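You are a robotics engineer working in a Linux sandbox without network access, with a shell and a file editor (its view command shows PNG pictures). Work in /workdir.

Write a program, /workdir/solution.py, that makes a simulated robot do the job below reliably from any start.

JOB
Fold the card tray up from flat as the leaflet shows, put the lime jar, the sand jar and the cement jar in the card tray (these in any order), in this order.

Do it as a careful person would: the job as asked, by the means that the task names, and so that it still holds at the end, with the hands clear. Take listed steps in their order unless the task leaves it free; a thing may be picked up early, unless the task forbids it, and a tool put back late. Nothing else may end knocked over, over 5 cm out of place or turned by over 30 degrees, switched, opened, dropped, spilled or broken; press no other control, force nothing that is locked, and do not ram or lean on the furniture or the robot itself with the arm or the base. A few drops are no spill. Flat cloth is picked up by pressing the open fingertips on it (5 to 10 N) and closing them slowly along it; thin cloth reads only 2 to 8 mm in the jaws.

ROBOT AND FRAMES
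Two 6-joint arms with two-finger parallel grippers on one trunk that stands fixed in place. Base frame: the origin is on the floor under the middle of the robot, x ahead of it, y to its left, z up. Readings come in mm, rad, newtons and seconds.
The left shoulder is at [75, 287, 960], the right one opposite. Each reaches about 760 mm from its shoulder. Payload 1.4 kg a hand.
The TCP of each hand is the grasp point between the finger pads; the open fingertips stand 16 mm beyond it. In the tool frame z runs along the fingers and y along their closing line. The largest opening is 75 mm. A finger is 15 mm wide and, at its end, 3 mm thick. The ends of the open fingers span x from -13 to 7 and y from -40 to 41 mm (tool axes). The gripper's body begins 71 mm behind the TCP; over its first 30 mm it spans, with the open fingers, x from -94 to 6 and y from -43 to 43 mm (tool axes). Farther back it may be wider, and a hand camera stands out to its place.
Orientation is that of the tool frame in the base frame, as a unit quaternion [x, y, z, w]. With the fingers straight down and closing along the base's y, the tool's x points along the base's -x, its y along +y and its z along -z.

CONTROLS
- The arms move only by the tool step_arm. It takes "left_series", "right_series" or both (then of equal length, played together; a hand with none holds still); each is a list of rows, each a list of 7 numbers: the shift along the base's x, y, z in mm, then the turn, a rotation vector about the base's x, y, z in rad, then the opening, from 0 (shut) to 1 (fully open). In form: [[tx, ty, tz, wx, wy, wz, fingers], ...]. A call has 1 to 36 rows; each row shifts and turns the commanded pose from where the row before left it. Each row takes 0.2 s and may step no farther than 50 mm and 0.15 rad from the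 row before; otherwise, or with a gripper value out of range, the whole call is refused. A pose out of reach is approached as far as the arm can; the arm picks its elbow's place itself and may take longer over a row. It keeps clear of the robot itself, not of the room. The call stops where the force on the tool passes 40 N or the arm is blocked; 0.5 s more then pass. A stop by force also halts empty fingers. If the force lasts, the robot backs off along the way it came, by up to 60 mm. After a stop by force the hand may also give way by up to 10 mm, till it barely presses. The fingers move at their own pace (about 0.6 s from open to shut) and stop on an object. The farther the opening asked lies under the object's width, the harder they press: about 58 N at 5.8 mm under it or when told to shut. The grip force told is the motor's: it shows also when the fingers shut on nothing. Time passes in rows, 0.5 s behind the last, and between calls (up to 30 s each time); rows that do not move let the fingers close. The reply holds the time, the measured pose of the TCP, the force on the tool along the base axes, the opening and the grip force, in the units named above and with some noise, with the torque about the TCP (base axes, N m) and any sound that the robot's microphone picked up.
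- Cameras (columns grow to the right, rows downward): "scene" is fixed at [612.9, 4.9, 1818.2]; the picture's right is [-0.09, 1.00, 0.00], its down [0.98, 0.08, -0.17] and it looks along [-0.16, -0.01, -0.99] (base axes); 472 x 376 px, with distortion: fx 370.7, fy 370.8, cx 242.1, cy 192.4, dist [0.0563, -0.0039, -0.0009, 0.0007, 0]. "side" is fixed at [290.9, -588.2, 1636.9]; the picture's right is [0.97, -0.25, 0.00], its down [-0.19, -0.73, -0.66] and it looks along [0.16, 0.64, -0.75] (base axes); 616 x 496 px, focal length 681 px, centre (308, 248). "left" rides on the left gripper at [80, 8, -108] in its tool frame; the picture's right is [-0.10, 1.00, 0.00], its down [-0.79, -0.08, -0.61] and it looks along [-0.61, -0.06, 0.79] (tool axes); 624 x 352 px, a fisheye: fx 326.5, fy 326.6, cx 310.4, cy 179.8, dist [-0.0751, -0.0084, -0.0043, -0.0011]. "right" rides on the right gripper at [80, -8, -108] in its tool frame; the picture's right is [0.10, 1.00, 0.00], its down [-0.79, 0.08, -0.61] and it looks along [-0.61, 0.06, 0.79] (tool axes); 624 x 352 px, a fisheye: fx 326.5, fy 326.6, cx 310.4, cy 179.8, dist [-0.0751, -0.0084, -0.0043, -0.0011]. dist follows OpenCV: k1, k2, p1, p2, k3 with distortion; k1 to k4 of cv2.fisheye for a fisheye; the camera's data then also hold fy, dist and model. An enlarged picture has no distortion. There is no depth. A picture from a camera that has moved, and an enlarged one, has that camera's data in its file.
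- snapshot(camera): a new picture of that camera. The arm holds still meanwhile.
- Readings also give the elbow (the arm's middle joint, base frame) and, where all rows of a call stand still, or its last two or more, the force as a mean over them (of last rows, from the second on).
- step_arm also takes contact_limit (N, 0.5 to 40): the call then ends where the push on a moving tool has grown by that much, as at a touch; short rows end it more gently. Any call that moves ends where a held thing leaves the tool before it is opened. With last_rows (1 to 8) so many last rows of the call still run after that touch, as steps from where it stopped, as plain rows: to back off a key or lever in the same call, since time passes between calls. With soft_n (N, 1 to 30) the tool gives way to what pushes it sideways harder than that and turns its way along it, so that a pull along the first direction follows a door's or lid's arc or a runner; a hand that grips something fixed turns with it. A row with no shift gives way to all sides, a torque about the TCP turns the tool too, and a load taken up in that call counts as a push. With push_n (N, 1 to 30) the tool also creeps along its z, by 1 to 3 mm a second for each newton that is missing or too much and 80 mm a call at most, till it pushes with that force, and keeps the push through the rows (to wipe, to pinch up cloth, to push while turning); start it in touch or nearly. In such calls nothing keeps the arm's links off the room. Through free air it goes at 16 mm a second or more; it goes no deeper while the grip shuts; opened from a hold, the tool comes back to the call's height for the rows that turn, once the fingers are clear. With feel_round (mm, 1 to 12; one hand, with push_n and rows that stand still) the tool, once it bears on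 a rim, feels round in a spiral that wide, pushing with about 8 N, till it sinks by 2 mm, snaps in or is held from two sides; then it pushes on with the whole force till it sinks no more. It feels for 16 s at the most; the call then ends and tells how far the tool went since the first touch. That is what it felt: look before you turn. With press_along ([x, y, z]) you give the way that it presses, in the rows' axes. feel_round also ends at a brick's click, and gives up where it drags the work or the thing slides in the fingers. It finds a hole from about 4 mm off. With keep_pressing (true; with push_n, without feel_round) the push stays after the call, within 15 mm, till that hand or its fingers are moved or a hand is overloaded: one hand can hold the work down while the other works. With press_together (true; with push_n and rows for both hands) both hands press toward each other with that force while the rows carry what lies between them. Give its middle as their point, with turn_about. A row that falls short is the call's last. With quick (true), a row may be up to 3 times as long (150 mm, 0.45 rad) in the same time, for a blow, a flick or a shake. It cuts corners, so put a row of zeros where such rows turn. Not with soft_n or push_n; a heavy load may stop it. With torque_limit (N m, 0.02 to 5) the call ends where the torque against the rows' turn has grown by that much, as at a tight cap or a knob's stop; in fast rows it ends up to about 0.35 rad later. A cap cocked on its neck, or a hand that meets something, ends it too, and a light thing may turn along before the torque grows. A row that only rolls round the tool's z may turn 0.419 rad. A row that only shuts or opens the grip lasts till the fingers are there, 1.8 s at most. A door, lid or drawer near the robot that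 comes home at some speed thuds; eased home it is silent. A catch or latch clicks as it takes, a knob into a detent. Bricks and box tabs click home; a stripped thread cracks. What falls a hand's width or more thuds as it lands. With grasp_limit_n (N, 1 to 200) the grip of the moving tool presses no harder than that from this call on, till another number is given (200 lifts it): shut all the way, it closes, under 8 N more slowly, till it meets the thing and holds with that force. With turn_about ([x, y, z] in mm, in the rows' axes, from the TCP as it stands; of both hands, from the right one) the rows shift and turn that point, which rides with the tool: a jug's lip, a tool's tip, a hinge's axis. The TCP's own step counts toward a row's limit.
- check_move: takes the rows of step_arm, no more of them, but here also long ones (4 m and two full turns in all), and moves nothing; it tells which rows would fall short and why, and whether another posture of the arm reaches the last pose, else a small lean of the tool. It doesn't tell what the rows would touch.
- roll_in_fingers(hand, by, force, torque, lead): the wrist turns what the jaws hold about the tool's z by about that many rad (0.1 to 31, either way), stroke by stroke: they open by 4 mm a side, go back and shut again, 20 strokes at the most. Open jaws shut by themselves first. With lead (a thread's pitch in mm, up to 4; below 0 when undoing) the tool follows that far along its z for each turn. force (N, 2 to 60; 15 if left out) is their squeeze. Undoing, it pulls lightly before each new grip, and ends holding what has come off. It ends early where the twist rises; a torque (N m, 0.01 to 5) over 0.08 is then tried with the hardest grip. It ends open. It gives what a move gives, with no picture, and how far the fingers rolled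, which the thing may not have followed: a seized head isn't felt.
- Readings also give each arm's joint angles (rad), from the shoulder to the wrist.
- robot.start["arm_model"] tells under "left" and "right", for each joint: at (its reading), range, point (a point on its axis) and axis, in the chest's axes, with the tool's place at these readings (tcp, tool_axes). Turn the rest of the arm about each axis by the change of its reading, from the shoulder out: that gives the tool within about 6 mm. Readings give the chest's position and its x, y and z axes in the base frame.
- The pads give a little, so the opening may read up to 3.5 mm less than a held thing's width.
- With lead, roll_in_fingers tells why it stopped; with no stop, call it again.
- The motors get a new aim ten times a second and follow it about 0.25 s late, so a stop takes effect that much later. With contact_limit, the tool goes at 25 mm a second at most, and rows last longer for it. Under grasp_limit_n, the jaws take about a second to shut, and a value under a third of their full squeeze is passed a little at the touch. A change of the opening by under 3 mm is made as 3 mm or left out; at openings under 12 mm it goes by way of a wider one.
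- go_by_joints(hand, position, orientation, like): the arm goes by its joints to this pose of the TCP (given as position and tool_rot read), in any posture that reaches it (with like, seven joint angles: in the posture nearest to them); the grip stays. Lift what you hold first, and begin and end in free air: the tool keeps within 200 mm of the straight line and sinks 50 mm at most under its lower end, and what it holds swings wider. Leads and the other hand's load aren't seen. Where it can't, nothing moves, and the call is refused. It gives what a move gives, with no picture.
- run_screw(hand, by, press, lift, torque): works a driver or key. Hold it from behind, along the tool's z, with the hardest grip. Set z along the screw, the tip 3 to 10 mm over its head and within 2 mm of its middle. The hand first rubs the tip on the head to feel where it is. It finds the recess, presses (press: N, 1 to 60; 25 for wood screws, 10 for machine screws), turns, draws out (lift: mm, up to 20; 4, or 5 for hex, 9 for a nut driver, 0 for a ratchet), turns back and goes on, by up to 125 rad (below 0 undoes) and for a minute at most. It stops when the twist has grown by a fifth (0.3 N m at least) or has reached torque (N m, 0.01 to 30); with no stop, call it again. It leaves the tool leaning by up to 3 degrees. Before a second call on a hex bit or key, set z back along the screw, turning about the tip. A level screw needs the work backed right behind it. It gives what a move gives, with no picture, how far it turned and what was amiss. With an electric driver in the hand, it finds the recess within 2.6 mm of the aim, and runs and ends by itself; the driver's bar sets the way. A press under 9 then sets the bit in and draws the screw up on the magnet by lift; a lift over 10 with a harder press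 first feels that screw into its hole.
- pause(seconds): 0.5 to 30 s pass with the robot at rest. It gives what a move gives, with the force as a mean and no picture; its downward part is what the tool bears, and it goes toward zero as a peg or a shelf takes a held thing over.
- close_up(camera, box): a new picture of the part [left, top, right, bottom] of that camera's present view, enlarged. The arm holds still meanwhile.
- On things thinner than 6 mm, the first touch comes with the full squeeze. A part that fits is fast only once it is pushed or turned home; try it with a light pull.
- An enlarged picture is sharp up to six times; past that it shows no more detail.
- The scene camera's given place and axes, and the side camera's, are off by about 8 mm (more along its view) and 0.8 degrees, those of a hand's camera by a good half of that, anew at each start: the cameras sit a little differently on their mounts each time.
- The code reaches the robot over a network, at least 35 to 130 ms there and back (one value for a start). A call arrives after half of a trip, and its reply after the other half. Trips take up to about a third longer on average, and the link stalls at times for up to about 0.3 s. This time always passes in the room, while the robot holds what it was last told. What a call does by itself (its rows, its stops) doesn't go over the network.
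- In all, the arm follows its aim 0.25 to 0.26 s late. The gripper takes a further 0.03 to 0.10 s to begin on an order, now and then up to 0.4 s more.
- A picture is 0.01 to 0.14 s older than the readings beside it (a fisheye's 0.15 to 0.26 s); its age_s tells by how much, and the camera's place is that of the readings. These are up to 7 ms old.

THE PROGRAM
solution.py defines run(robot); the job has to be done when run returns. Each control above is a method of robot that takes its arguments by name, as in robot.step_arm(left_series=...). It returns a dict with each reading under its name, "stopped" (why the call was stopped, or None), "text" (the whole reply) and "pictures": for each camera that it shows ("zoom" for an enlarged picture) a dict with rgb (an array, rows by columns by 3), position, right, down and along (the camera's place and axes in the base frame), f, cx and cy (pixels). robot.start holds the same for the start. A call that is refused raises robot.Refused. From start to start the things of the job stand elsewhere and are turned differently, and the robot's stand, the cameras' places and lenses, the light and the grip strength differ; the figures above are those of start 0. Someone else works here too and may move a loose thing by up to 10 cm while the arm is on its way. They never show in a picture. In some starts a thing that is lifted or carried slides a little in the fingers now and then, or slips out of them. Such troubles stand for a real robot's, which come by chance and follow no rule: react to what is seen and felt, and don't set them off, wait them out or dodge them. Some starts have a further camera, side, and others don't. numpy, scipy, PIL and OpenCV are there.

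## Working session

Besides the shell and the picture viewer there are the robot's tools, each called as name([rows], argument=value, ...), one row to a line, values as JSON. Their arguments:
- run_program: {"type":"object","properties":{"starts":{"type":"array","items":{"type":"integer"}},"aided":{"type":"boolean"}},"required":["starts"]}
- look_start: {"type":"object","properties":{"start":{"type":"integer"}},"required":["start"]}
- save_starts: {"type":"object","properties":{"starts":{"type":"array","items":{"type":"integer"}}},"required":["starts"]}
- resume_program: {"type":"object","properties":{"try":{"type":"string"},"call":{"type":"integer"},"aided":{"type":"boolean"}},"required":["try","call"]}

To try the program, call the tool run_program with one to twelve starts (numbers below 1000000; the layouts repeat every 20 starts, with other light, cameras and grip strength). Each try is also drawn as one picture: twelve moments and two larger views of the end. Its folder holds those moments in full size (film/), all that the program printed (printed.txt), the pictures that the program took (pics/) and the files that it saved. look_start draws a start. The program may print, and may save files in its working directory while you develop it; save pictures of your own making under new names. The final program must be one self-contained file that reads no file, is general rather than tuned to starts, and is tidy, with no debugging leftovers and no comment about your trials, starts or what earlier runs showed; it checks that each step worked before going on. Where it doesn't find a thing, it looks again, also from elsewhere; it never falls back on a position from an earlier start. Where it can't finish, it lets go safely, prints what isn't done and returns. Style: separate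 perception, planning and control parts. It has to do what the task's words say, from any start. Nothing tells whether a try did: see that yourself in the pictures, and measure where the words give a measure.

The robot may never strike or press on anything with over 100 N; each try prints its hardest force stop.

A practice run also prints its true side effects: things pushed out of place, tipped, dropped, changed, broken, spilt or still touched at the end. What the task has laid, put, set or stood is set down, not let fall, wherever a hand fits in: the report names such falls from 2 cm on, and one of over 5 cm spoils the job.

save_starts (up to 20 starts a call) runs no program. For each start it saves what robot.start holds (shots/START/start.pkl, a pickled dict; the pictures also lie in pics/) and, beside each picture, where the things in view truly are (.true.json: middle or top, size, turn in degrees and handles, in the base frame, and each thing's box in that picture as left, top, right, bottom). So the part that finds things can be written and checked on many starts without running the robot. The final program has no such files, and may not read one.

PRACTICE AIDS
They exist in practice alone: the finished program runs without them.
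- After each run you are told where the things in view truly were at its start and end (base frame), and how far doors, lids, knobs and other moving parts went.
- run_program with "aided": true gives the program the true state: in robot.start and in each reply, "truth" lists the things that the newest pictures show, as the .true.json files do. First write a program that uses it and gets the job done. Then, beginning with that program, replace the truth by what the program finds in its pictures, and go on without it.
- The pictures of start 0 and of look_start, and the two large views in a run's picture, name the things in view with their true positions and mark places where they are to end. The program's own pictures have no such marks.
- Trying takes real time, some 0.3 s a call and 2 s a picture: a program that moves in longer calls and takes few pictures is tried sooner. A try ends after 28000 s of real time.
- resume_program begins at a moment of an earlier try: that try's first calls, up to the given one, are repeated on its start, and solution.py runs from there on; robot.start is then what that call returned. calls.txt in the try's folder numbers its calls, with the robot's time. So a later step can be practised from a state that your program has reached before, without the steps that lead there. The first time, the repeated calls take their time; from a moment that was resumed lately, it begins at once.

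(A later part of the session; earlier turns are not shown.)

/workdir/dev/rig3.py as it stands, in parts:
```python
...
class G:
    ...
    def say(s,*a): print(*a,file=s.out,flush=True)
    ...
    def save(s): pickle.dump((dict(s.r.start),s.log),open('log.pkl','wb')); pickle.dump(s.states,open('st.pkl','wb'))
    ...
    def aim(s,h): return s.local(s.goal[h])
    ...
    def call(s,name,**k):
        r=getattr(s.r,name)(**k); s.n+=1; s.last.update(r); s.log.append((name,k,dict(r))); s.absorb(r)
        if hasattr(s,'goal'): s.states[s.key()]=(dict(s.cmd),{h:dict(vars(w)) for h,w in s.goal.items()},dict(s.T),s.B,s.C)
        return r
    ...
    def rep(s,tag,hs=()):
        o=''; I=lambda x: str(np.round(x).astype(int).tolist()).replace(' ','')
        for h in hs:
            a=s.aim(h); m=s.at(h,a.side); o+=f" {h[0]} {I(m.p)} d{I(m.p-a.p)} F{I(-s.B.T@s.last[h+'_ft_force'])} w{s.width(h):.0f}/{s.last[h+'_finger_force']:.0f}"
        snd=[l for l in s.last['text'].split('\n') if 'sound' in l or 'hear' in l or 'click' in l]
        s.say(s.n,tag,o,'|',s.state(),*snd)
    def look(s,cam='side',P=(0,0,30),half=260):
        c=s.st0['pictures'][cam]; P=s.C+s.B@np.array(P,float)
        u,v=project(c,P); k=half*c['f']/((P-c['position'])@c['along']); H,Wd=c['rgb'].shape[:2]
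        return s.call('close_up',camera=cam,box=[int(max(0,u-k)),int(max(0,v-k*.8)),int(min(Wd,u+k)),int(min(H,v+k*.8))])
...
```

```bash
cd /workdir; ls; ls dev runs; cat dev/rig3.py; cat dev/p2.py; cat dev/e17.py
```

```text
dev
pics
runs
shots
solution.py
start0
tab.py
dev:
aik.py
cal.py
dry.py
e1.py
e10.py
e11.py
e12.py
e13.py
e14.py
e15.py
e16.py
e17.py
e18.py
e2.py
e3.py
e4.py
e5.py
e6.py
e7.py
e8.py
e9.py
kin.py
last.sh
lg.py
lib0.py
lt.py
mk.sh
mont.py
p1.py
p2.py
rect.py
rig.py
rig2.py
rig3.py
t1.py
t2.py
t3.py
t4.py
t5.py
t6.py
t7.py
vis.py
x_start0.pkl
x_start8.pkl

runs:
002_start0
003_start0
004_start0
005_start0
005_start8
006_start0
007_start8
008_start8
009_start8
010_start8
011_start8
012_start8
013_start8
014_start8
015_start8
016_start8
017_start8
018_start19
019_start8
020_start8
021_start8
022_start8
023_start8
024_start8
025_start8
026_start8
SHORT={'front wall':'F','back wall':'B','right front ear':'rfe','right back ear':'rbe','left front ear':'lfe','left back ear':'lbe','right outer wall':'ro','right wall top':'rt','right inner wall':'ri','left outer wall':'lo','left wall top':'lt','left inner wall':'li'}
KP=np.array([80,80,80,10,10,10.]); FLEX=np.radians([.1,.1,.2,.4,.4,.1])
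Z=np.array([0,0,1.]); U=np.array([1.,0,0]); V=np.array([0,1.,0])
class W:
    def __init__(s,p,R,w=0,F=(0,0,0),side=0): s.p=np.array(p,float); s.R=R; s.w=w; s.F=np.array(F,float); s.side=side
    def off(s): return np.array([-1,s.side*s.w/2,16.])
    def on(s,side): return W(s.p+s.R[:,1]*(side-s.side)*s.w/2,s.R,s.w,s.F,side)
    def but(s,**k): return W(**{**dict(p=s.p,R=s.R,w=s.w,F=s.F,side=s.side),**k})
    def into(s,B,C): return W(C+B@s.p,B@s.R,s.w,B@s.F,s.side)
class G:
    def __init__(s,robot,n):
        import glob
        st0=pickle.load(open(f'/workdir/shots/{n}/start.pkl','rb')); s.st0=st0
        s.r=robot; s.last=dict(robot.start); s.n=0; s.log=[]; s.out=open('out.txt','w'); s.states={}; s.squeeze=False
        H=('left','right'); s.kin={h:Kin(st0,h) for h in H}
        X=pickle.load(open(f'/workdir/dev/x_start{n}.pkl','rb')); s.cal={h:Cal(s.kin[h],h,X[h]) for h in H}
        s.T={}; s.absorb(robot.start); old=None
        for f in sorted(glob.glob('/workdir/runs/*/st.pkl')) if robot.start['t']>0 else []:
            old=pickle.load(open(f,'rb')).get(s.key()) or old
        s.qc={h:s.q(h) for h in H}
        if old:
            s.cmd,goal,T,s.B,s.C=old; s.T={**T,**s.T}; s.goal={h:W(**goal[h]) for h in H}; s.say('resumed')
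        else:
            s.anchor(); s.cmd={h:s.pose(h) for h in H}; s.goal={h:s.world(h) for h in H}
    def say(s,*a): print(*a,file=s.out,flush=True)
    def key(s): return (round(s.last['t'],1),*s.last['left_position'],*s.last['right_position'])
    def save(s): pickle.dump((dict(s.r.start),s.log),open('log.pkl','wb')); pickle.dump(s.states,open('st.pkl','wb'))
    def q(s,h): return np.array(s.last[h+'_joint angles'])[JI]
    def pose(s,h): return np.array(s.last[h+'_position'],float),Rot.from_quat(s.last[h+'_tool_rot']).as_matrix()
    def width(s,h): return s.last[h+'_width']
    def world(s,h,side=0):
        p,R=s.cal[h].true(s.q(h)); w=W(p,R,s.width(h),side=side); w.p=p+R@w.off(); return w
    def local(s,w): return w.into(s.B.T,-s.B.T@s.C)
    def at(s,h,side=0): return s.local(s.world(h,side))
    def aim(s,h): return s.local(s.goal[h])
    def absorb(s,r):
        for t in r.get('truth',[]): s.T[t['name']]=t
        s.seen={t['name'] for t in r.get('truth',[])}
    def anchor(s):
        t=s.T['card tray']; s.B=rz(t['yaw']+90); s.C=np.r_[t['centre'][:2],740.]
    def call(s,name,**k):
        r=getattr(s.r,name)(**k); s.n+=1; s.last.update(r); s.log.append((name,k,dict(r))); s.absorb(r)
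        if hasattr(s,'goal'): s.states[s.key()]=(dict(s.cmd),{h:dict(vars(w)) for h,w in s.goal.items()},dict(s.T),s.B,s.C)
        return r
    def nominal(s,h,w):
        pn,Rn,q,e=s.cal[h].solve(w.p-w.R@w.off(),w.R,s.qc[h]); s.qc[h]=q
        if e>1 and getattr(s,'short',-1)!=s.n: s.short=s.n; s.say('   IK short',h,round(e),np.degrees(q),s.local(w).p)
        if np.any(w.F):
            pp,RR,P,A,_=s.kin[h].chain(q); tau=np.cross(A,pp+RR@w.off()-P)@w.F/1000
            pn,Rn=s.kin[h].fk(q+tau/KP+FLEX*tau)
        return pn,Rn
    def rows(s,h,ws,step,rstep):
        rows=[]
        for w in ws:
            a=s.goal[h].on(w.side); d=rv(w.R@a.R.T)
            n=int(np.ceil(max(1,np.linalg.norm(w.p-a.p)/step,np.linalg.norm(d)/rstep,np.linalg.norm(w.F-a.F)/2.5,abs(w.w-a.w)/(8 if w.side else 99))-1e-6))
            for j in range(1,n+1):
                f=j/n; m=W(a.p+f*(w.p-a.p),rotm(d*f)@a.R,a.w+f*(w.w-a.w),a.F+f*(w.F-a.F),w.side); pn,Rn=s.nominal(h,m)
                dp=pn-s.cmd[h][0]; dr=rv(Rn@s.cmd[h][1].T); k=int(np.ceil(max(1e-9,np.linalg.norm(dp)/49,np.linalg.norm(dr)/.149)))
                rows+=[[*map(float,dp/k),*map(float,dr/k),0. if s.squeeze else float(np.clip(m.w/75,0,1))]]*k; s.cmd[h]=(pn,Rn)
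            s.goal[h]=w
        return rows
    def go(s,tag='',step=35,rstep=.13,hold=0,kw={},**H):
        rows={h:s.rows(h,[w.into(s.B,s.C) for w in (ws if isinstance(ws,list) else [ws])],step,rstep) for h,ws in H.items()}
        N=max(map(len,rows.values()))+hold
        for r in rows.values(): r+=[[0]*6+[r[-1][6]]]*(N-len(r))
        for i in range(0,N,36):
            r=s.call('step_arm',**{h+'_series':v[i:i+36] for h,v in rows.items()},**kw)
            bad=[l for l in r['text'].split('\n') if 'out of reach' in l]
            if r['stopped'] or bad:
                s.rep(tag,H); s.say('STOP',r['stopped'],bad); s.look(); s.save(); raise SystemExit
        if tag: s.rep(tag,H)
    def state(s):
        t=s.T['card tray']; d=s.B.T@(np.array(t['centre'])-s.C)
        return f"tray{'' if 'card tray' in s.seen else '?'} {d.round().astype(int).tolist()} yaw {t['yaw']+90:.0f} tilt {t['tilt']:.0f} "+' '.join(f"{b}={s.ang(a):.0f}{'' if 'card tray '+a in s.seen else '?'}" for a,b in SHORT.items() if abs(s.ang(a))>=1.5)
    def ang(s,a): return s.T.get('card tray '+a,{}).get('now',0)
    def rep(s,tag,hs=()):
        o=''; I=lambda x: str(np.round(x).astype(int).tolist()).replace(' ','')
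        for h in hs:
            a=s.aim(h); m=s.at(h,a.side); o+=f" {h[0]} {I(m.p)} d{I(m.p-a.p)} F{I(-s.B.T@s.last[h+'_ft_force'])} w{s.width(h):.0f}/{s.last[h+'_finger_force']:.0f}"
        snd=[l for l in s.last['text'].split('\n') if 'sound' in l or 'hear' in l or 'click' in l]
        s.say(s.n,tag,o,'|',s.state(),*snd)
    def look(s,cam='side',P=(0,0,30),half=260):
        c=s.st0['pictures'][cam]; P=s.C+s.B@np.array(P,float)
        u,v=project(c,P); k=half*c['f']/((P-c['position'])@c['along']); H,Wd=c['rgb'].shape[:2]
        return s.call('close_up',camera=cam,box=[int(max(0,u-k)),int(max(0,v-k*.8)),int(min(Wd,u+k)),int(min(H,v+k*.8))])
    def park(s,hs=('left','right'),snap=True):
        P={'left':[250,470,1000],'right':[250,-400,1000]}
        s.go(**{h:s.local(W(P[h],DOWN,0)) for h in hs},step=45)
        if snap: s.call('snapshot',camera='scene')
def guard(f):
    def run(robot):
        try: f(robot)
        except SystemExit: pass
    return run
sind=lambda a: np.sin(np.radians(a)); cosd=lambda a: np.cos(np.radians(a))
def hold_on(g,h,p,R,N=12):
    p=np.array([*p,3.])
    g.go(**{h:[W(p+[0,0,130],R),W(p+[0,0,25],R)]})
    g.go('hold',**{h:[W(p+[0,0,4],R),W(p,R,0,[0,0,-N])]},step=5)
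def hold_off(g,h):
    a=g.aim(h); g.go(**{h:[a.but(F=(0,0,0)),a.but(F=(0,0,0),p=a.p+[0,0,130])]})
def pry(g,h,A,d,R0,plan,lim,wait=0,first=True,t0=-2.5):
    """one-hand lift with the inner finger at A, outward d; plan = (tilt, down, inward)"""
    ax=np.cross(d,Z); side=-np.sign(R0[:,1]@d); Rt=lambda t: rotm(ax*np.radians(t))@R0
    def P(z,t,F,X=0,w=75): return W(A+z*Z,Rt(t),w,-F*Z-X*d,side)
    N,X=plan[0][1:]; top=plan[-1][0]
    if first: g.go(**{h:[P(110,t0,0),P(22,t0,0)]})
    g.go(**{h:[P(4,t0,0),P(0,t0,2),P(0,t0,N)]},step=5)
    g.squeeze=True; g.goal[h]=g.goal[h]
    g.go('close',**{h:P(0,t0,N)},hold=4,kw=dict(grasp_limit_n=lim))
    w0=g.width(h)
    if w0>25: g.go('lift',**{h:[P(0,t0,N,X,w0)]+[P(0,t,n,x,w0) for t,n,x in plan]},rstep=.04,hold=1)
    if wait and g.width(h)>25: g.call('pause',seconds=wait)
    g.squeeze=False
    if g.width(h)<25: return None
    g.go(**{h:P(0,top,6,0,w0)},kw=dict(grasp_limit_n=lim)) if 0 else 0
    g.go(**{h:P(0,top,5)},hold=1,kw=dict(grasp_limit_n=200)); g.go(**{h:P(0,t0,3)})
    a=g.at(h,side).p; A=A+d*((a-A)@d); g.go('rel',**{h:P(9,t0,0)})
    return A
def wall(g,sg,v,h='left'):
    d=sg*U; ax=np.cross(d,Z); R0=rz(-90)@DOWN; A=58*d+v*V+3*Z
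    C=(([(2,20,5),(20,19,4)],12,10),([(2,17,4),(15,16,3),(40,11,0)],12,20),([(2,15,3),(15,14,2),(42,11,0)],12,30),([(0,18,2),(20,14,0)],30,0))
    for k,c in enumerate(C):
        A=pry(g,h,A,d,R0,*c,first=k==0)
        if A is None: break
        g.anchor(); A=58*d+v*V+3*Z
    g.anchor(); a=g.aim(h); m=g.at(h); hinge=a.p+d*((m.p-a.p)@d)-1.5*Z; t=np.degrees(np.arcsin(m.R[:,2]@d))
    Rt=lambda t: rotm(ax*np.radians(t))@R0
    def Q(t,w=0,F=3): return W(hinge+Rt(t)@[0,0,-4],Rt(t),w,-F*Z)
    g.go('pinch',**{h:Q(t)},hold=4,kw=dict(grasp_limit_n=40))
    if g.width(h)<1: g.save(); raise SystemExit
    return Q
def overfold(g,Q,h='left',top=44,to=None):
    g.go('over',**{h:Q(top)})
    g.call('pause',seconds=30)
    g.go('back',**{h:Q(-6)})
    a=g.aim(h).but(F=(0,0,0))
    if to is not None:
        a=a.but(p=a.p+g.B.T@(np.r_[to,740]-g.C)+2*Z); g.go('moved',**{h:a},step=12)
    a=a.but(w=30); g.go(**{h:a},hold=2,kw=dict(grasp_limit_n=200)); g.go('off',**{h:a.but(p=a.p+100*Z)}); g.anchor()
@guard
def run(robot):
    g=G(robot,8); g.park()
    for sg in(1,-1):
        Q=wall(g,sg,0)
        overfold(g,Q,to=[415,180] if sg>0 else [385,180])
    g.park(); g.anchor()
    g.look(); g.save()
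```

```bash
cd /workdir; cat dev/kin.py dev/vis.py dev/cal.py dev/aik.py dev/dry.py dev/mk.sh dev/last.sh
```

```text
import numpy as np, cv2, time, pickle, json
from scipy.spatial.transform import Rotation as Rot
from scipy.optimize import least_squares
np.set_printoptions(precision=1,suppress=True,linewidth=200)
def rotm(v): return cv2.Rodrigues(np.asarray(v,float).reshape(3,1))[0]
def rv(R): return Rot.from_matrix(R).as_rotvec()
def rz(d): return rotm([0,0,np.radians(d)])
def ry(d): return rotm([0,np.radians(d),0])
def rx(d): return rotm([np.radians(d),0,0])
DOWN=np.diag([-1.,1,-1])
def frame(z,x):
    z=np.array(z,float); z/=np.linalg.norm(z); x=np.array(x,float); x-=z*(x@z); x/=np.linalg.norm(x)
    return np.c_[x,np.cross(z,x),z]
JI=[0,1,3,4,5,6]
class Kin:
    def __init__(s,start,h):
        m=start['arm_model'][h]; C=np.array(start['chest axes'],float).T; o=np.array(start['chest position'],float)
        s.q0=np.array(m['at'])[JI]; s.lim=np.array(m['range'])[JI]
        s.pt=np.array(m['point'])[JI]@C.T+o; s.ax=np.array(m['axis'])[JI]@C.T; s.ax/=np.linalg.norm(s.ax,axis=1)[:,None]
        s.p0=C@m['tcp']+o; u,_,vt=np.linalg.svd(C@np.array(m['tool_axes']).T); s.R0=u@vt
    def chain(s,q):
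        R=np.eye(3); t=np.zeros(3); P=[];A=[];L=[]
        for i in range(6):
            P.append(R@s.pt[i]+t); A.append(R@s.ax[i])
            Ri=rotm(s.ax[i]*(q[i]-s.q0[i])); t=t+R@(s.pt[i]-Ri@s.pt[i]); R=R@Ri; L.append((R,t))
        return R@s.p0+t,R@s.R0,np.array(P),np.array(A),L
    def fk(s,q): return s.chain(q)[:2]
    def ik(s,p,R,q):
        q=np.array(q,float)
        for it in range(60):
            pp,RR,P,A,_=s.chain(q); e=np.r_[p-pp,200*cv2.Rodrigues(R@RR.T)[0].ravel()]
            if np.linalg.norm(e)<0.02: break
            J=np.r_[np.cross(A,pp-P).T,200*A.T]
            d=np.linalg.solve(J.T@J+25*np.eye(6),J.T@e); d*=min(1,0.4/np.abs(d).max())
            q=np.clip(q+d,s.lim[:,0],s.lim[:,1])
        return q,np.linalg.norm(e)
def project(c,P):
    d=(np.asarray(P,float)-c['position'])@np.array([c['right'],c['down'],c['along']]).T
    return proj_cam(c,d)
def proj_cam(c,d):
    if c.get('model')=='fisheye':
        r=np.hypot(d[...,0],d[...,1])+1e-9; t=np.arctan2(r,d[...,2]); k=c['dist']; t2=t*t
        s=t*(1+t2*(k[0]+t2*(k[1]+t2*(k[2]+t2*k[3]))))/r; x=d[...,0]*s; y=d[...,1]*s
    else:
        x=d[...,0]/d[...,2]; y=d[...,1]/d[...,2]
        if c.get('model')=='radial':
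            k1,k2,p1,p2,k3=c['dist']; r2=x*x+y*y; s=1+r2*(k1+r2*(k2+r2*k3))
            x,y=x*s+2*p1*x*y+p2*(r2+2*x*x),y*s+p1*(r2+2*y*y)+2*p2*x*y
    return np.stack([c['cx']+c['f']*x,c['cy']+c.get('fy',c['f'])*y],-1)
from kin import *
TABLE=740.; THICK=3.
def outline():
    q=[(124.4,0),(124.4,105.9),(122.4,105.9),(120,143),(107,167.4),(74,167.4),None,(64,169),(60.8,229),(48,229),None,(22,229),(0,229)]
    segs=[]
    for a,b in zip(q,q[1:]):
        if a is None or b is None: continue
        a=np.array(a,float);b=np.array(b,float)
        if np.linalg.norm(a-b)<5: continue
        d=(b-a)/np.linalg.norm(b-a); n=np.array([d[1],-d[0]])
        for su in(1,-1):
            for sv in(1,-1): segs.append((a*[su,sv],b*[su,sv],n*[su,sv]))
    P=[];N=[]
    for a,b,n in segs:
        L=np.linalg.norm(a-b); k=max(2,int(L/5))
        for f in np.linspace(2/L,1-2/L,k): P.append(np.r_[a+f*(b-a),THICK]); N.append(np.r_[n,0])
    return np.array(P),np.array(N)
OUT_P,OUT_N=outline()
POLY=np.array([(124.4,0),(124.4,105.9),(120,143),(107,167.4),(64,167.4),(60.8,229),(0,229)])
POLY=np.r_[POLY,(POLY*[-1,1])[::-1]]; POLY=np.r_[POLY,(POLY*[1,-1])[::-1]]
def warmth(rgb):
    f=cv2.GaussianBlur(rgb.astype('f4'),(0,0),0.8)
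    return (f[...,0]-f[...,2])/(f.sum(-1)+30), f.mean(-1)
def sample(im,uv): 
    return cv2.remap(im,uv[...,0].astype('f4'),uv[...,1].astype('f4'),cv2.INTER_LINEAR,borderMode=cv2.BORDER_CONSTANT,borderValue=np.nan)
def cam_pose(c): return np.array(c['position'],float),np.array([c['right'],c['down'],c['along']]).T
def ortho(R):
    u,_,v=np.linalg.svd(R); return u@v
def fit_cam(c,p,R,reach=(30,16,8,4,3,3),show=None):
    """camera pose (p,R) in the blank's frame"""
    w,gr=warmth(c['rgb']); R=ortho(R)
    f=c['rgb'].astype('f4'); 
    for rad in reach:
        P=OUT_P.copy()
        side=((p-P)*OUT_N).sum(1)>0
        P[side,2]=0.0
        uv=proj_cam(c,(P-p)@R); tn=np.cross(OUT_N,[0,0,1.])
        t=proj_cam(c,(P+tn-p)@R)-uv; n=np.c_[t[:,1],-t[:,0]]; n/=np.linalg.norm(n,axis=1)[:,None]
        n*=np.sign((n*(proj_cam(c,(P+OUT_N-p)@R)-uv)).sum(1))[:,None]
        s=np.arange(-rad-4,rad+4.01,0.5); g=uv[:,None]+s[None,:,None]*n[:,None]
        W=sample(w,g); G=sample(gr,g)
        D=W[:,:-8]-W[:,8:]; ok=(G[:,8:]>0.75*G[:,:-8])&(G[:,:-8]>50)
        D=np.where(ok&np.isfinite(D),D,0)
        i=D.argmax(1); r=np.arange(len(P)); best=D[r,i]
        good=best>0.045
        off=np.zeros(len(P))
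        for j in np.flatnonzero(good):
            lo=max(0,i[j]-1); seg=W[j,lo:i[j]+10]; d=np.maximum(0,seg[:-1]-seg[1:])**2; 
            if not np.isfinite(d).all(): good[j]=False; continue
            off[j]=s[lo]+0.25+0.5*(d@np.arange(len(d)))/d.sum()
        Q=P[good]; tg=(uv+off[:,None]*n)[good]; ng=n[good]
        def res(x): return np.r_[((proj_cam(c,(Q-p-x[:3])@(rotm(x[3:]/200)@R))-tg)*ng).sum(1),x*0.01]
        o=least_squares(res,np.zeros(6),loss='cauchy',f_scale=max(0.5,rad/6))
        p=p+o.x[:3]; R=rotm(o.x[3:]/200)@R
    e=o.fun[:-6]; inl=np.abs(e)<1.2
    if show:
        im=cv2.resize(c['rgb'][...,::-1],None,fx=2,fy=2)
        for a,b in zip(tg,inl): cv2.circle(im,tuple(int(x) for x in (a+0.25)*2),1,(0,255,0) if b else (0,0,255),-1)
        cv2.imwrite(show,im)
    return p,R,dict(n=int(inl.sum()),tot=len(e),rms=float(np.sqrt((e[inl]**2).mean())),Q=Q[inl],tg=tg[inl],ng=ng[inl])
MOUNT={'left':(np.array([80,8,-108.]),ortho(np.array([[-0.097,0.995,0],[-0.787,-0.077,-0.612],[-0.609,-0.059,0.791]]).T)),
       'right':(np.array([80,-8,-108.]),ortho(np.array([[0.097,0.995,0],[-0.787,0.077,-0.612],[-0.609,0.059,0.791]]).T))}
def find_tips(pics,h):
    c=pics[0]; mp,mR=MOUNT[h]
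    g=np.median([p['rgb'].astype('f4').max(-1) for p in pics],0).astype('f4')
    out=[]
    for sy in(-1,1):
        uv=proj_cam(c,(np.array([6,sy*39.3,15.5])-mp)@mR)
        x0,y0=int(uv[0])-40,int(uv[1])-40; S=8
        w=cv2.resize(g[y0:y0+90,x0:x0+80],None,fx=S,fy=S,interpolation=cv2.INTER_CUBIC)
        lo,hi=np.percentile(w,8),np.percentile(w,65)
        n,lab,stt,_=cv2.connectedComponentsWithStats((w<(lo+hi)/2).astype('u1'))
        m=lab==1+stt[1:,4].argmax()
        ys,xs=np.nonzero(m); top=ys.min()
        lo=np.median(w[m&(np.arange(len(w))[:,None]<top+12*S)])
        sel=ys<top+2.5*S
        out.append([x0+(xs[sel].mean()+.5)/S-.5,y0+(top+.0)/S-.5])
    return np.array(out)
def unproject(c,uv):
    uv=np.asarray(uv,float); x=(uv[...,0]-c['cx'])/c['f']; y=(uv[...,1]-c['cy'])/c.get('fy',c['f'])
    if c.get('model')=='fisheye':
        r=np.hypot(x,y)+1e-9; t=r.copy(); k=c['dist']
        for _ in range(12): t2=t*t; t=r/(1+t2*(k[0]+t2*(k[1]+t2*(k[2]+t2*k[3]))))
        return np.stack([x/r*np.sin(t),y/r*np.sin(t),np.cos(t)],-1)
    d=np.stack([x,y,np.ones_like(x)],-1)
    if c.get('model')=='radial':
        for _ in range(8): d[...,:2]+=(uv-proj_cam(c,d))/c['f']
    return d/np.linalg.norm(d,axis=-1,keepdims=True)
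def tips_mid(c,h,uv,sep=78.6):
    mp,mR=MOUNT[h]; d=unproject(c,uv)@mR.T
    s=np.linalg.lstsq(np.c_[-d[0],d[1]],[0,sep,0],rcond=None)[0]
    return mp+(s[0]*d[0]+s[1]*d[1])/2
from vis import *
MASS=np.array([0,1.4,0.98,0.47,0.4,0.75])
def gravity(k,q):
    p,R,P,A,L=k.chain(q)
    com=np.array([P[1],(P[1]+P[2])/2,(P[2]+P[3])/2,(P[3]+P[4])/2,(P[4]+P[5])/2,p+R@[-40,0,-100]])
    out=np.zeros(6)
    for i in range(1,6):
        m=(MASS[i:,None]*(com[i:]-P[i])).sum(0); out[i]=-9.81e-3*(A[i,0]*m[1]-A[i,1]*m[0])
    return out
X0=np.r_[np.zeros(12),0,0.0,0.3,0.5,0.3,0.1,np.zeros(6),np.zeros(6)]
SG=np.r_[[2]*6,[5]*3,[0.4]*3,0.01,0.05,0.1,0.2,0.3,0.1,[12]*3,[1.0]*3,[0.15]*6]
class Cal:
    def __init__(s,k,h,x=None): s.k=k; s.h=h; s.x=X0.copy() if x is None else x
    def true(s,q,x=None,d=0,G=None):
        x=s.x if x is None else x; k=s.k
        if G is None: G=gravity(k,q)
        p,R=k.fk(q+np.radians(x[:6]+x[12:18]*G+x[24:30]*d))
        Rb=rotm(np.radians(x[21:24])); return Rb@(p-k.pt[0])+k.pt[0]+x[18:21],Rb@R
    def mount(s,x=None):
        x=s.x if x is None else x; mp,mR=MOUNT[s.h]; return mp+x[6:9],rotm(np.radians(x[9:12]))@mR
    def solve(s,p,R,q):
        pn,Rn=p.copy(),R.copy()
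        for _ in range(4):
            q,e=s.k.ik(pn,Rn,q); pt,Rt=s.true(q); pq,Rq=s.k.fk(q)
            pn=pq+p-pt; Rn=R@Rt.T@Rq
        return pn,Rn,q,e
    def fit(s,views,tips):
        G=[gravity(s.k,v['q']) for v in views]; c=views[0]['c']
        TP=np.array([[6,-39.3,15.5],[6,39.3,15.5]])
        def res(x):
            mp,mR=s.mount(x); out=[]
            for v,g in zip(views,G):
                p,R=s.true(v['q'],x,v['d'],g)
                out.append(((proj_cam(c,(v['Q']-p-R@mp)@(R@mR))-v['tg'])*v['ng']).sum(1)*0.7)
            return np.r_[np.concatenate(out),(proj_cam(c,(TP-mp)@mR)-tips).ravel()/0.15,(x-X0)/SG]
        o=least_squares(res,s.x); s.x=o.x
        return np.sqrt((o.fun[:-34]**2).mean())/0.7,o.fun[-34:-30]*0.15
if __name__=='__main__':
  import sys
  np.set_printoptions(precision=2)
  for run in sys.argv[1:]:
    st,B,C,data=pickle.load(open(f'../runs/{run}/cal.pkl','rb')); X={}
    for h in('left','right'):
        k=Kin(st,h); D=[d for d in data if d[0]==h]
        Q=[np.array(d[2][h+'_joint angles'])[JI] for d in D]
        DQ=[np.sign(b-a) for a,b in zip([Q[0]]+Q[:-1],Q)]
        V=[dict(q=q,d=dq,c=d[1],Q=d[5]['Q'][::3]@B.T+C,tg=d[5]['tg'][::3],ng=d[5]['ng'][::3]) for q,dq,d in zip(Q,DQ,D)]
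        cal=Cal(k,h); print(run,h,cal.fit(V,find_tips([d[1] for d in D],h)),cal.x); X[h]=cal.x
    pickle.dump(X,open(f'x_{run[4:]}.pkl','wb'))
from kin import *
LIM=np.array([[-148,173],[-88,118],[20,175],[-88,88],[2,178],[-118,118.]])
def aik(h,tip,R):
    W=np.array(tip,float)+R@[-44,0,-182.4]-[60,300 if h=='left' else -300,960]
    a=np.arctan2(W[1],W[0]); Ra=rz(-np.degrees(a))@R; z=Ra[:,2]
    d=np.array([z[0],z[2]]); d/=np.linalg.norm(d)
    J=np.array([np.hypot(W[0],W[1])-20,W[2]])-74*d
    L1,L2=264,252.3; D=np.linalg.norm(J)
    if D>L1+L2: return np.full(6,999.)
    pit=np.arctan2(d[0],-d[1])
    e=np.arccos((D*D-L1*L1-L2*L2)/(2*L1*L2))
    q2=np.arctan2(J[0],J[1])-np.arctan2(L2*np.sin(e),L1+L2*np.cos(e))
    q3=e+np.arctan2(60,245)
    q4=np.pi*1.0-q2-q3-pit
    Rb=ry(np.degrees(pit))@Ra
    s=np.arcsin(Rb[1,2]); Rc=rx(-np.degrees(s))@Rb
    q6=np.arctan2(-Rc[1,0],-Rc[0,0])
    return np.degrees([-a,q2,q3,q4,np.pi/2+s,q6])
def margin(h,tip,R):
    q=aik(h,tip,R); return np.minimum(q-LIM[:,0],LIM[:,1]-q).min()
if __name__=='__main__':
    st=pickle.load(open('../shots/8/start.pkl','rb')); k=Kin(st,'left')
    for q in ([20,40,100,30,70,50],[-10,60,70,50,120,-80]):
        p,R=k.fk(np.radians(q)); print(q,aik('left',p+R@[0,0,16],R))
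    for name,sg in(('front',-1),('back',1)):
      for h in('left','right'):
        print(name,h)
        for y in(80,130,180,230):
            row=[]
            for x in(280,315,350,385,420,465):
                best=(0,)
                for v in(-70,0,70):
                  for roll in(90,-90):
                    for t in(-30,-15,0,15,30,45):
                        top=-1
                        for o in range(0,61,5):
                            if margin(h,[x+sg*66,y+v,748],ry(-sg*o)@rx(t)@rz(roll)@DOWN)<3: break
                            top=o
                        if top>best[0] or (top==best[0]>0 and abs(t)<abs(best[3])): best=(top,v,roll,t)
                row.append(f'{str(best):22s}')
            print(y,*row)
import sys,os,pickle,json,glob,numpy as np
sys.path.insert(0,'/workdir'); os.chdir('/tmp')
import solution as S
class Fake:
    class Refused(Exception): pass
    def __init__(s,i):
        s.start=pickle.load(open(f'/workdir/shots/{i}/start.pkl','rb')); T={}
        for f in glob.glob(f'/workdir/shots/{i}/pics/*.true.json'):
            for t in json.load(open(f))['things']: T[t['name']]=t
        s.start['truth']=list(T.values())
        for a in sys.argv[2:]:
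            if '_start' in a:
                run,_,n=a.partition(':'); st,log=pickle.load(open(f'/workdir/runs/{run}/log.pkl','rb'))
                t=float(open(f'/workdir/runs/{run}/calls.txt').read().strip().split('\n')[int(n)-1 if n else -1].split()[1])
                for e in log:
                    if e[2].get('t',0)>t+.06: break
                    for x in e[2].get('truth',[]): T[x['name']]=x
                    s.start.update({k:v for k,v in e[2].items() if k not in('pictures','truth')})
                s.start['truth']=list(T.values())
        s.st=dict(s.start); s.k={h:S.Kin(s.start,h) for h in('left','right')}
        s.q={h:np.array(s.start[h+'_joint angles'])[S.JI] for h in s.k}
    def step_arm(s,**k):
        for h in s.k:
            for row in k.get(h+'_series',[]):
                p=np.array(s.st[h+'_position'])+row[:3]; R=S.rotm(row[3:6])@S.Rot.from_quat(s.st[h+'_tool_rot']).as_matrix()
                s.q[h],e=s.k[h].ik(p,R,s.q[h]); s.st[h+'_position']=p; s.st[h+'_tool_rot']=S.Rot.from_matrix(R).as_quat()
                s.st[h+'_joint angles']=np.insert(s.q[h],2,0); s.st[h+'_width']=75*row[6]
        return dict(s.st)
    def __getattr__(s,n): return lambda **k: dict(s.st)
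S.G.save=lambda s:None
S.run(Fake(int(sys.argv[1])))
L=open('/tmp/out.txt').read().split('\n')
print('\n'.join(l[:200] for l in L if 'short' in l or 'v' in sys.argv))
#!/bin/bash
cd /workdir/dev; (cat kin.py vis.py; sed '/^if __name__/,$d' cal.py; cat rig3.py "$@") | grep -v '^from \(kin\|rig\|vis\) import' > ../solution.py
#!/bin/bash
cd /workdir; d=$(ls -d runs/* | tail -1); echo $d; cat $d/out.txt $d/printed.txt | cut -c1-260
f=$(ls $d/pics/*.png | grep -v /000_); [ -n "$f" ] && python3 dev/mont.py ${1:-3} ${2:-1} $f
```

```bash
cd /workdir; cat runs/026_start8/out.txt | cut -c1-220; cat runs/026_start8/calls.txt | cut -c1-200; cat dev/lg.py dev/lt.py; python3 dev/lg.py 34 36 026_start8 | cut -c1-600
```

```text
5 close  l [64,1,-1] d[6,1,-4] F[0,-1,-20] w63/11 | tray [3, 0, 1] yaw 0 tilt 0 
6 lift  l [52,-1,-2] d[-6,-1,-5] F[-7,0,-20] w61/8 | tray [-2, 1, 1] yaw 0 tilt 0 B=24
10 rel  l [58,2,9] d[-1,2,-3] F[1,0,0] w75/0 | tray [-2, 1, 2] yaw 0 tilt 0 B=9
12 close  l [65,0,0] d[7,0,-3] F[0,1,-18] w62/8 | tray [3, 0, 2] yaw 0 tilt 0 B=9
13 lift  l [61,-3,2] d[3,-3,-1] F[-3,1,-9] w54/9 | tray [-4, 0, 1] yaw 0 tilt 0 B=45
17 rel  l [61,1,12] d[0,1,0] F[3,-2,-1] w75/0 | tray [-5, 0, 1] yaw 0 tilt 0 B=23
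19 close  l [71,0,0] d[13,0,-3] F[0,0,-15] w51/8 | tray [4, 0, 2] yaw 0 tilt 0 B=24
20 lift  l [61,-2,5] d[3,-2,2] F[-1,0,-12] w45/9 | tray [-3, 1, 1] yaw -1 tilt 0 B=72
24 rel  l [59,2,10] d[-1,2,-2] F[1,0,1] w75/0 | tray [-6, 1, 1] yaw -1 tilt 0 B=41
26 close  l [75,3,-1] d[17,3,-4] F[2,0,-20] w2/30 | tray [8, 0, 1] yaw -1 tilt 0 B=82
27 pinch  l [64,2,4] d[-4,3,-2] F[0,0,-4] w2/49 | tray [-2, 1, 1] yaw -1 tilt 0 B=81
28 over  l [63,3,10] d[-2,3,6] F[4,2,-23] w3/50 | tray [-3, 1, 5] yaw -1 tilt 3 F=3 B=125
30 back  l [66,2,5] d[-2,2,0] F[5,-3,-4] w2/48 | tray [-1, 0, 1] yaw -1 tilt 0 B=83
31 moved  l [121,-1,9] d[-3,1,2] F[8,-1,-1] w2/49 | tray [53, -5, 3] yaw -1 tilt 1 B=82
33 off  l [123,0,104] d[0,1,-3] F[-4,1,0] w30/0 | tray [53, -5, 1] yaw -1 tilt 0 B=76
36 close  l [-62,-1,4] d[-4,-1,1] F[-2,1,-2] w61/0 | tray [2, 0, 1] yaw -1 tilt 0 B=76
STOP stopped in row 1 (left hand): the force on the tool passed its limit at 40 N (the readings are from after the stop); the commanded pose is now the measured one []
1 2.2 s step_arm
2 2.3 s snapshot
3 6.1 s step_arm
4 9.3 s step_arm
5 15.6 s step_arm
6 18.8 s step_arm
7 29.4 s pause
8 31.5 s step_arm
9 32.9 s step_arm
10 33.9 s step_arm
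11 36.2 s step_arm
12 42.6 s step_arm
13 47.6 s step_arm
14 68.2 s pause
15 69.6 s step_arm
16 71.3 s step_arm
17 72.3 s step_arm
18 74.7 s step_arm
19 78.2 s step_arm
20 83.7 s step_arm
21 114.2 s pause
22 115.6 s step_arm
23 117.3 s step_arm
24 118.3 s step_arm
25 120.9 s step_arm
26 125.3 s step_arm
27 127.9 s step_arm
28 129.8 s step_arm
29 160.4 s pause
30 162.4 s step_arm
31 163.9 s step_arm
32 165.3 s step_arm
33 166.5 s step_arm
34 168.9 s step_arm
35 172.1 s step_arm
36 173.5 s step_arm
37 173.6 s close_up
import pickle,sys,glob,numpy as np
np.set_printoptions(precision=1,suppress=True,linewidth=200)
d=sorted(glob.glob('/workdir/runs/*'))[-1] if len(sys.argv)<4 else glob.glob(f'/workdir/runs/{sys.argv[3]}*')[0]
st,log=pickle.load(open(d+'/log.pkl','rb'))
a,b=int(sys.argv[1]),int(sys.argv[2])
for i,(n,k,r) in enumerate(log,1):
    if r.get('stopped') or a<=i<=b:
        T={t['name']:t for t in r.get('truth',[])}
        print(i,n,len(k.get('left_series',[])),r.get('t'),r.get('left_position'),r.get('left_ft_force'),r.get('left_ft_torque'),r.get('left_width'),r.get('left_finger_force'),T.get('card tray',{}).get('centre'),(r.get('stopped') or '')[:90])
import sys,pickle,glob,numpy as np
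sys.path.insert(0,'/workdir/dev')
from cal import *
run=sys.argv[1]; a,b=int(sys.argv[2]),int(sys.argv[3]); h=sys.argv[4] if len(sys.argv)>4 else 'left'
d=glob.glob(f'/workdir/runs/{run}*')[0]; n=d.split('start')[-1]
st,log=pickle.load(open(d+'/log.pkl','rb')); st0=pickle.load(open(f'/workdir/shots/{n}/start.pkl','rb'))
cal=Cal(Kin(st0,h),h,pickle.load(open(f'/workdir/dev/x_start{n}.pkl','rb'))[h]); T={}
for i,(nm,k,r) in enumerate(log,1):
    for t in r.get('truth',[]): T[t['name']]=t
    if a<=i<=b and h+'_width' in r:
        p,R=cal.true(np.array(r[h+'_joint angles'])[JI]); w=r[h+'_width']; C=np.r_[T['card tray']['centre'][:2],740]
        print(i,nm[:5],len(k.get(h+'_series',[])),r['t'],'tips',p+R@[0,-w/2,16]-C,p+R@[0,w/2,16]-C,'z',np.degrees(np.arcsin(R[:2,2])),'w',w,'ff',r[h+'_finger_force'],'F',r[h+'_ft_force'],'M',r[h+'_ft_torque'],'B',T.get('card tray back wall',{}).get('now'),'F',T.get('card tray front wall',{}).get('now'))
34 step_arm 9 168.9 [315.6, 166.8, 781.8] [-0.4, -0.1, 1.8] [-0.01, 0.06, 0.02] 75.0 0.2 [413.0, 176.0, 741.0] 
35 step_arm 13 172.1 [306.8, 167.4, 754.8] [-0.2, -0.9, 21.6] [0.1, -0.79, -0.09] 75.0 0.0 [413.0, 176.0, 742.0] 
36 step_arm 5 173.5 [316.5, 166.9, 758.0] [1.7, -1.4, 2.4] [0.01, -0.04, -0.01] 60.7 0.2 [415.0, 176.0, 741.0] stopped in row 1 (left hand): the force on the tool passed its limit at 40 N (the readings
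```

View /workdir/start0/pics/000_scene.png

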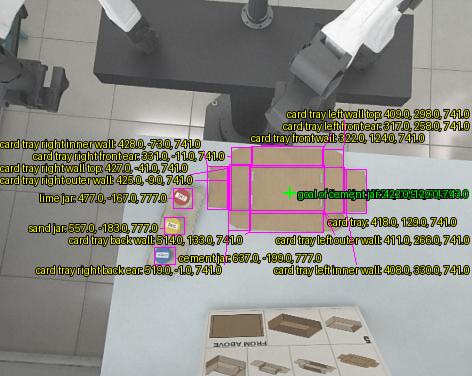

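View /workdir/start0/pics/000_side.png

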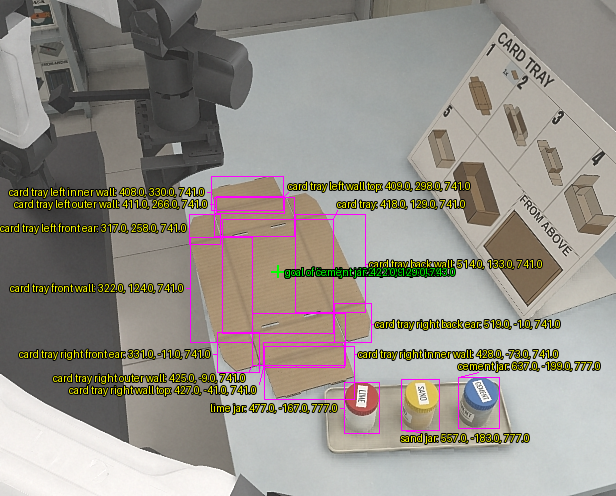

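```bash
cd /workdir; cat runs/025_start8/out.txt | cut -c1-200 | tail -8; cat dev/e18.py; cat > dev/e19.py <<'E'
@guard
def run(robot):
    g=G(robot,8); h='left'
    a=g.aim(h); g.say(a.p,a.F,a.side)
    for w in (71,68,65,62,59):
        r=g.call('step_arm',left_series=[[0,0,0,0,0,0,w/75]]*2,grasp_limit_n=12); g.rep(f'w{w}',[h]); g.say(r['stopped'],r['left_ft_torque'],r['left_position'])
        if r['stopped']: break
    g.look(P=(-90,0,10),half=120); g.save()
E
bash dev/mk.sh p2.py e19.py; python3 dev/dry.py 8 026_start8:35
```

```text
12 lift  l [62,2,2] d[8,2,-1] F[-1,1,-8] w4 | tray [-3, 0, 1] yaw 0 tilt 0 B=8
13 pinch  l [59,3,4] d[-3,3,-1] F[0,-1,-3] w0 | tray [-6, 0, 1] yaw 0 tilt 0 B=8
14 over  l [59,3,4] d[-2,3,-1] F[0,1,-6] w0 | tray [-5, 0, 2] yaw 0 tilt 0 B=8
16 back  l [59,5,3] d[-5,5,-3] F[6,-2,-3] w0 | tray [-5, 0, 1] yaw 0 tilt 0 B=8
17 moved  l [114,0,9] d[0,0,2] F[8,-2,-1] w0 | tray [15, -1, 1] yaw 0 tilt 0 B=7
19 off  l [114,0,103] d[-1,0,-4] F[2,0,3] w30 | tray [25, -2, 1] yaw 0 tilt 0 B=6
22 close  l [-56,-1,4] d[-1,-1,1] F[-1,0,-1] w72 | tray [0, 0, 1] yaw 0 tilt 0 B=6
STOP stopped in row 2 (left hand): the force on the tool passed its limit at 40 N (the readings are from after the stop); the commanded pose is now the measured one []
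def trial(g,name,R,w,side,C,lead,dz=0,v=60):
    h='left'; g.anchor(); d=U; hinge=66.5*d+v*V
    def P(a,z,Fu=0,Fz=0): return W(hinge+(a+lead)*d+(z+dz)*Z,R,w,[Fu,0,Fz],side)
    g.go(left=P(66,40)); g.go(left=P(66,15))
    g.go(left=[P(66,3),P(66,0,0,-2.5)],step=5)
    g.go(left=P(58,0,-C,-2.5),step=3,hold=1); m=g.at(h,side); o=f"{name} in {m.p} tilt {np.degrees(np.arcsin(m.R[0,2])):.0f} th {g.ang('back wall')} |"; z0=m.p[2]; u0=m.p[0]
    g.go(left=P(58,0,-C,0))
    for z in range(2,23,2):
        g.go(left=P(58,z,-C,0.13*min(z,12)),step=2); m=g.at(h,side); o+=f" {m.p[2]-z0:.1f}:{g.ang('back wall'):.1f}"
        if m.p[0]<u0-12 or g.ang('back wall')>11: break
    g.say(o); g.go(left=[g.aim(h).but(F=(0,0,0)),P(70,30)])
@guard
def run(robot):
    g=G(robot,8); g.park()
    hold_on(g,'right',(-15,-55),rx(38)@rz(115)@DOWN,14)
    R0=rz(-90)@DOWN; side=np.sign(R0[0,1])
    g.go(left=W([130,60,120],R0,75,side=side))
    for t in(4,12,22,35): trial(g,f'pad{t}',ry(t)@R0,75,side,5,0,3*sind(t))
    trial(g,'outer',ry(20)@R0,0,0,5,3,1)
    trial(g,'xface',DOWN,0,0,5,7)
    g.save()
```

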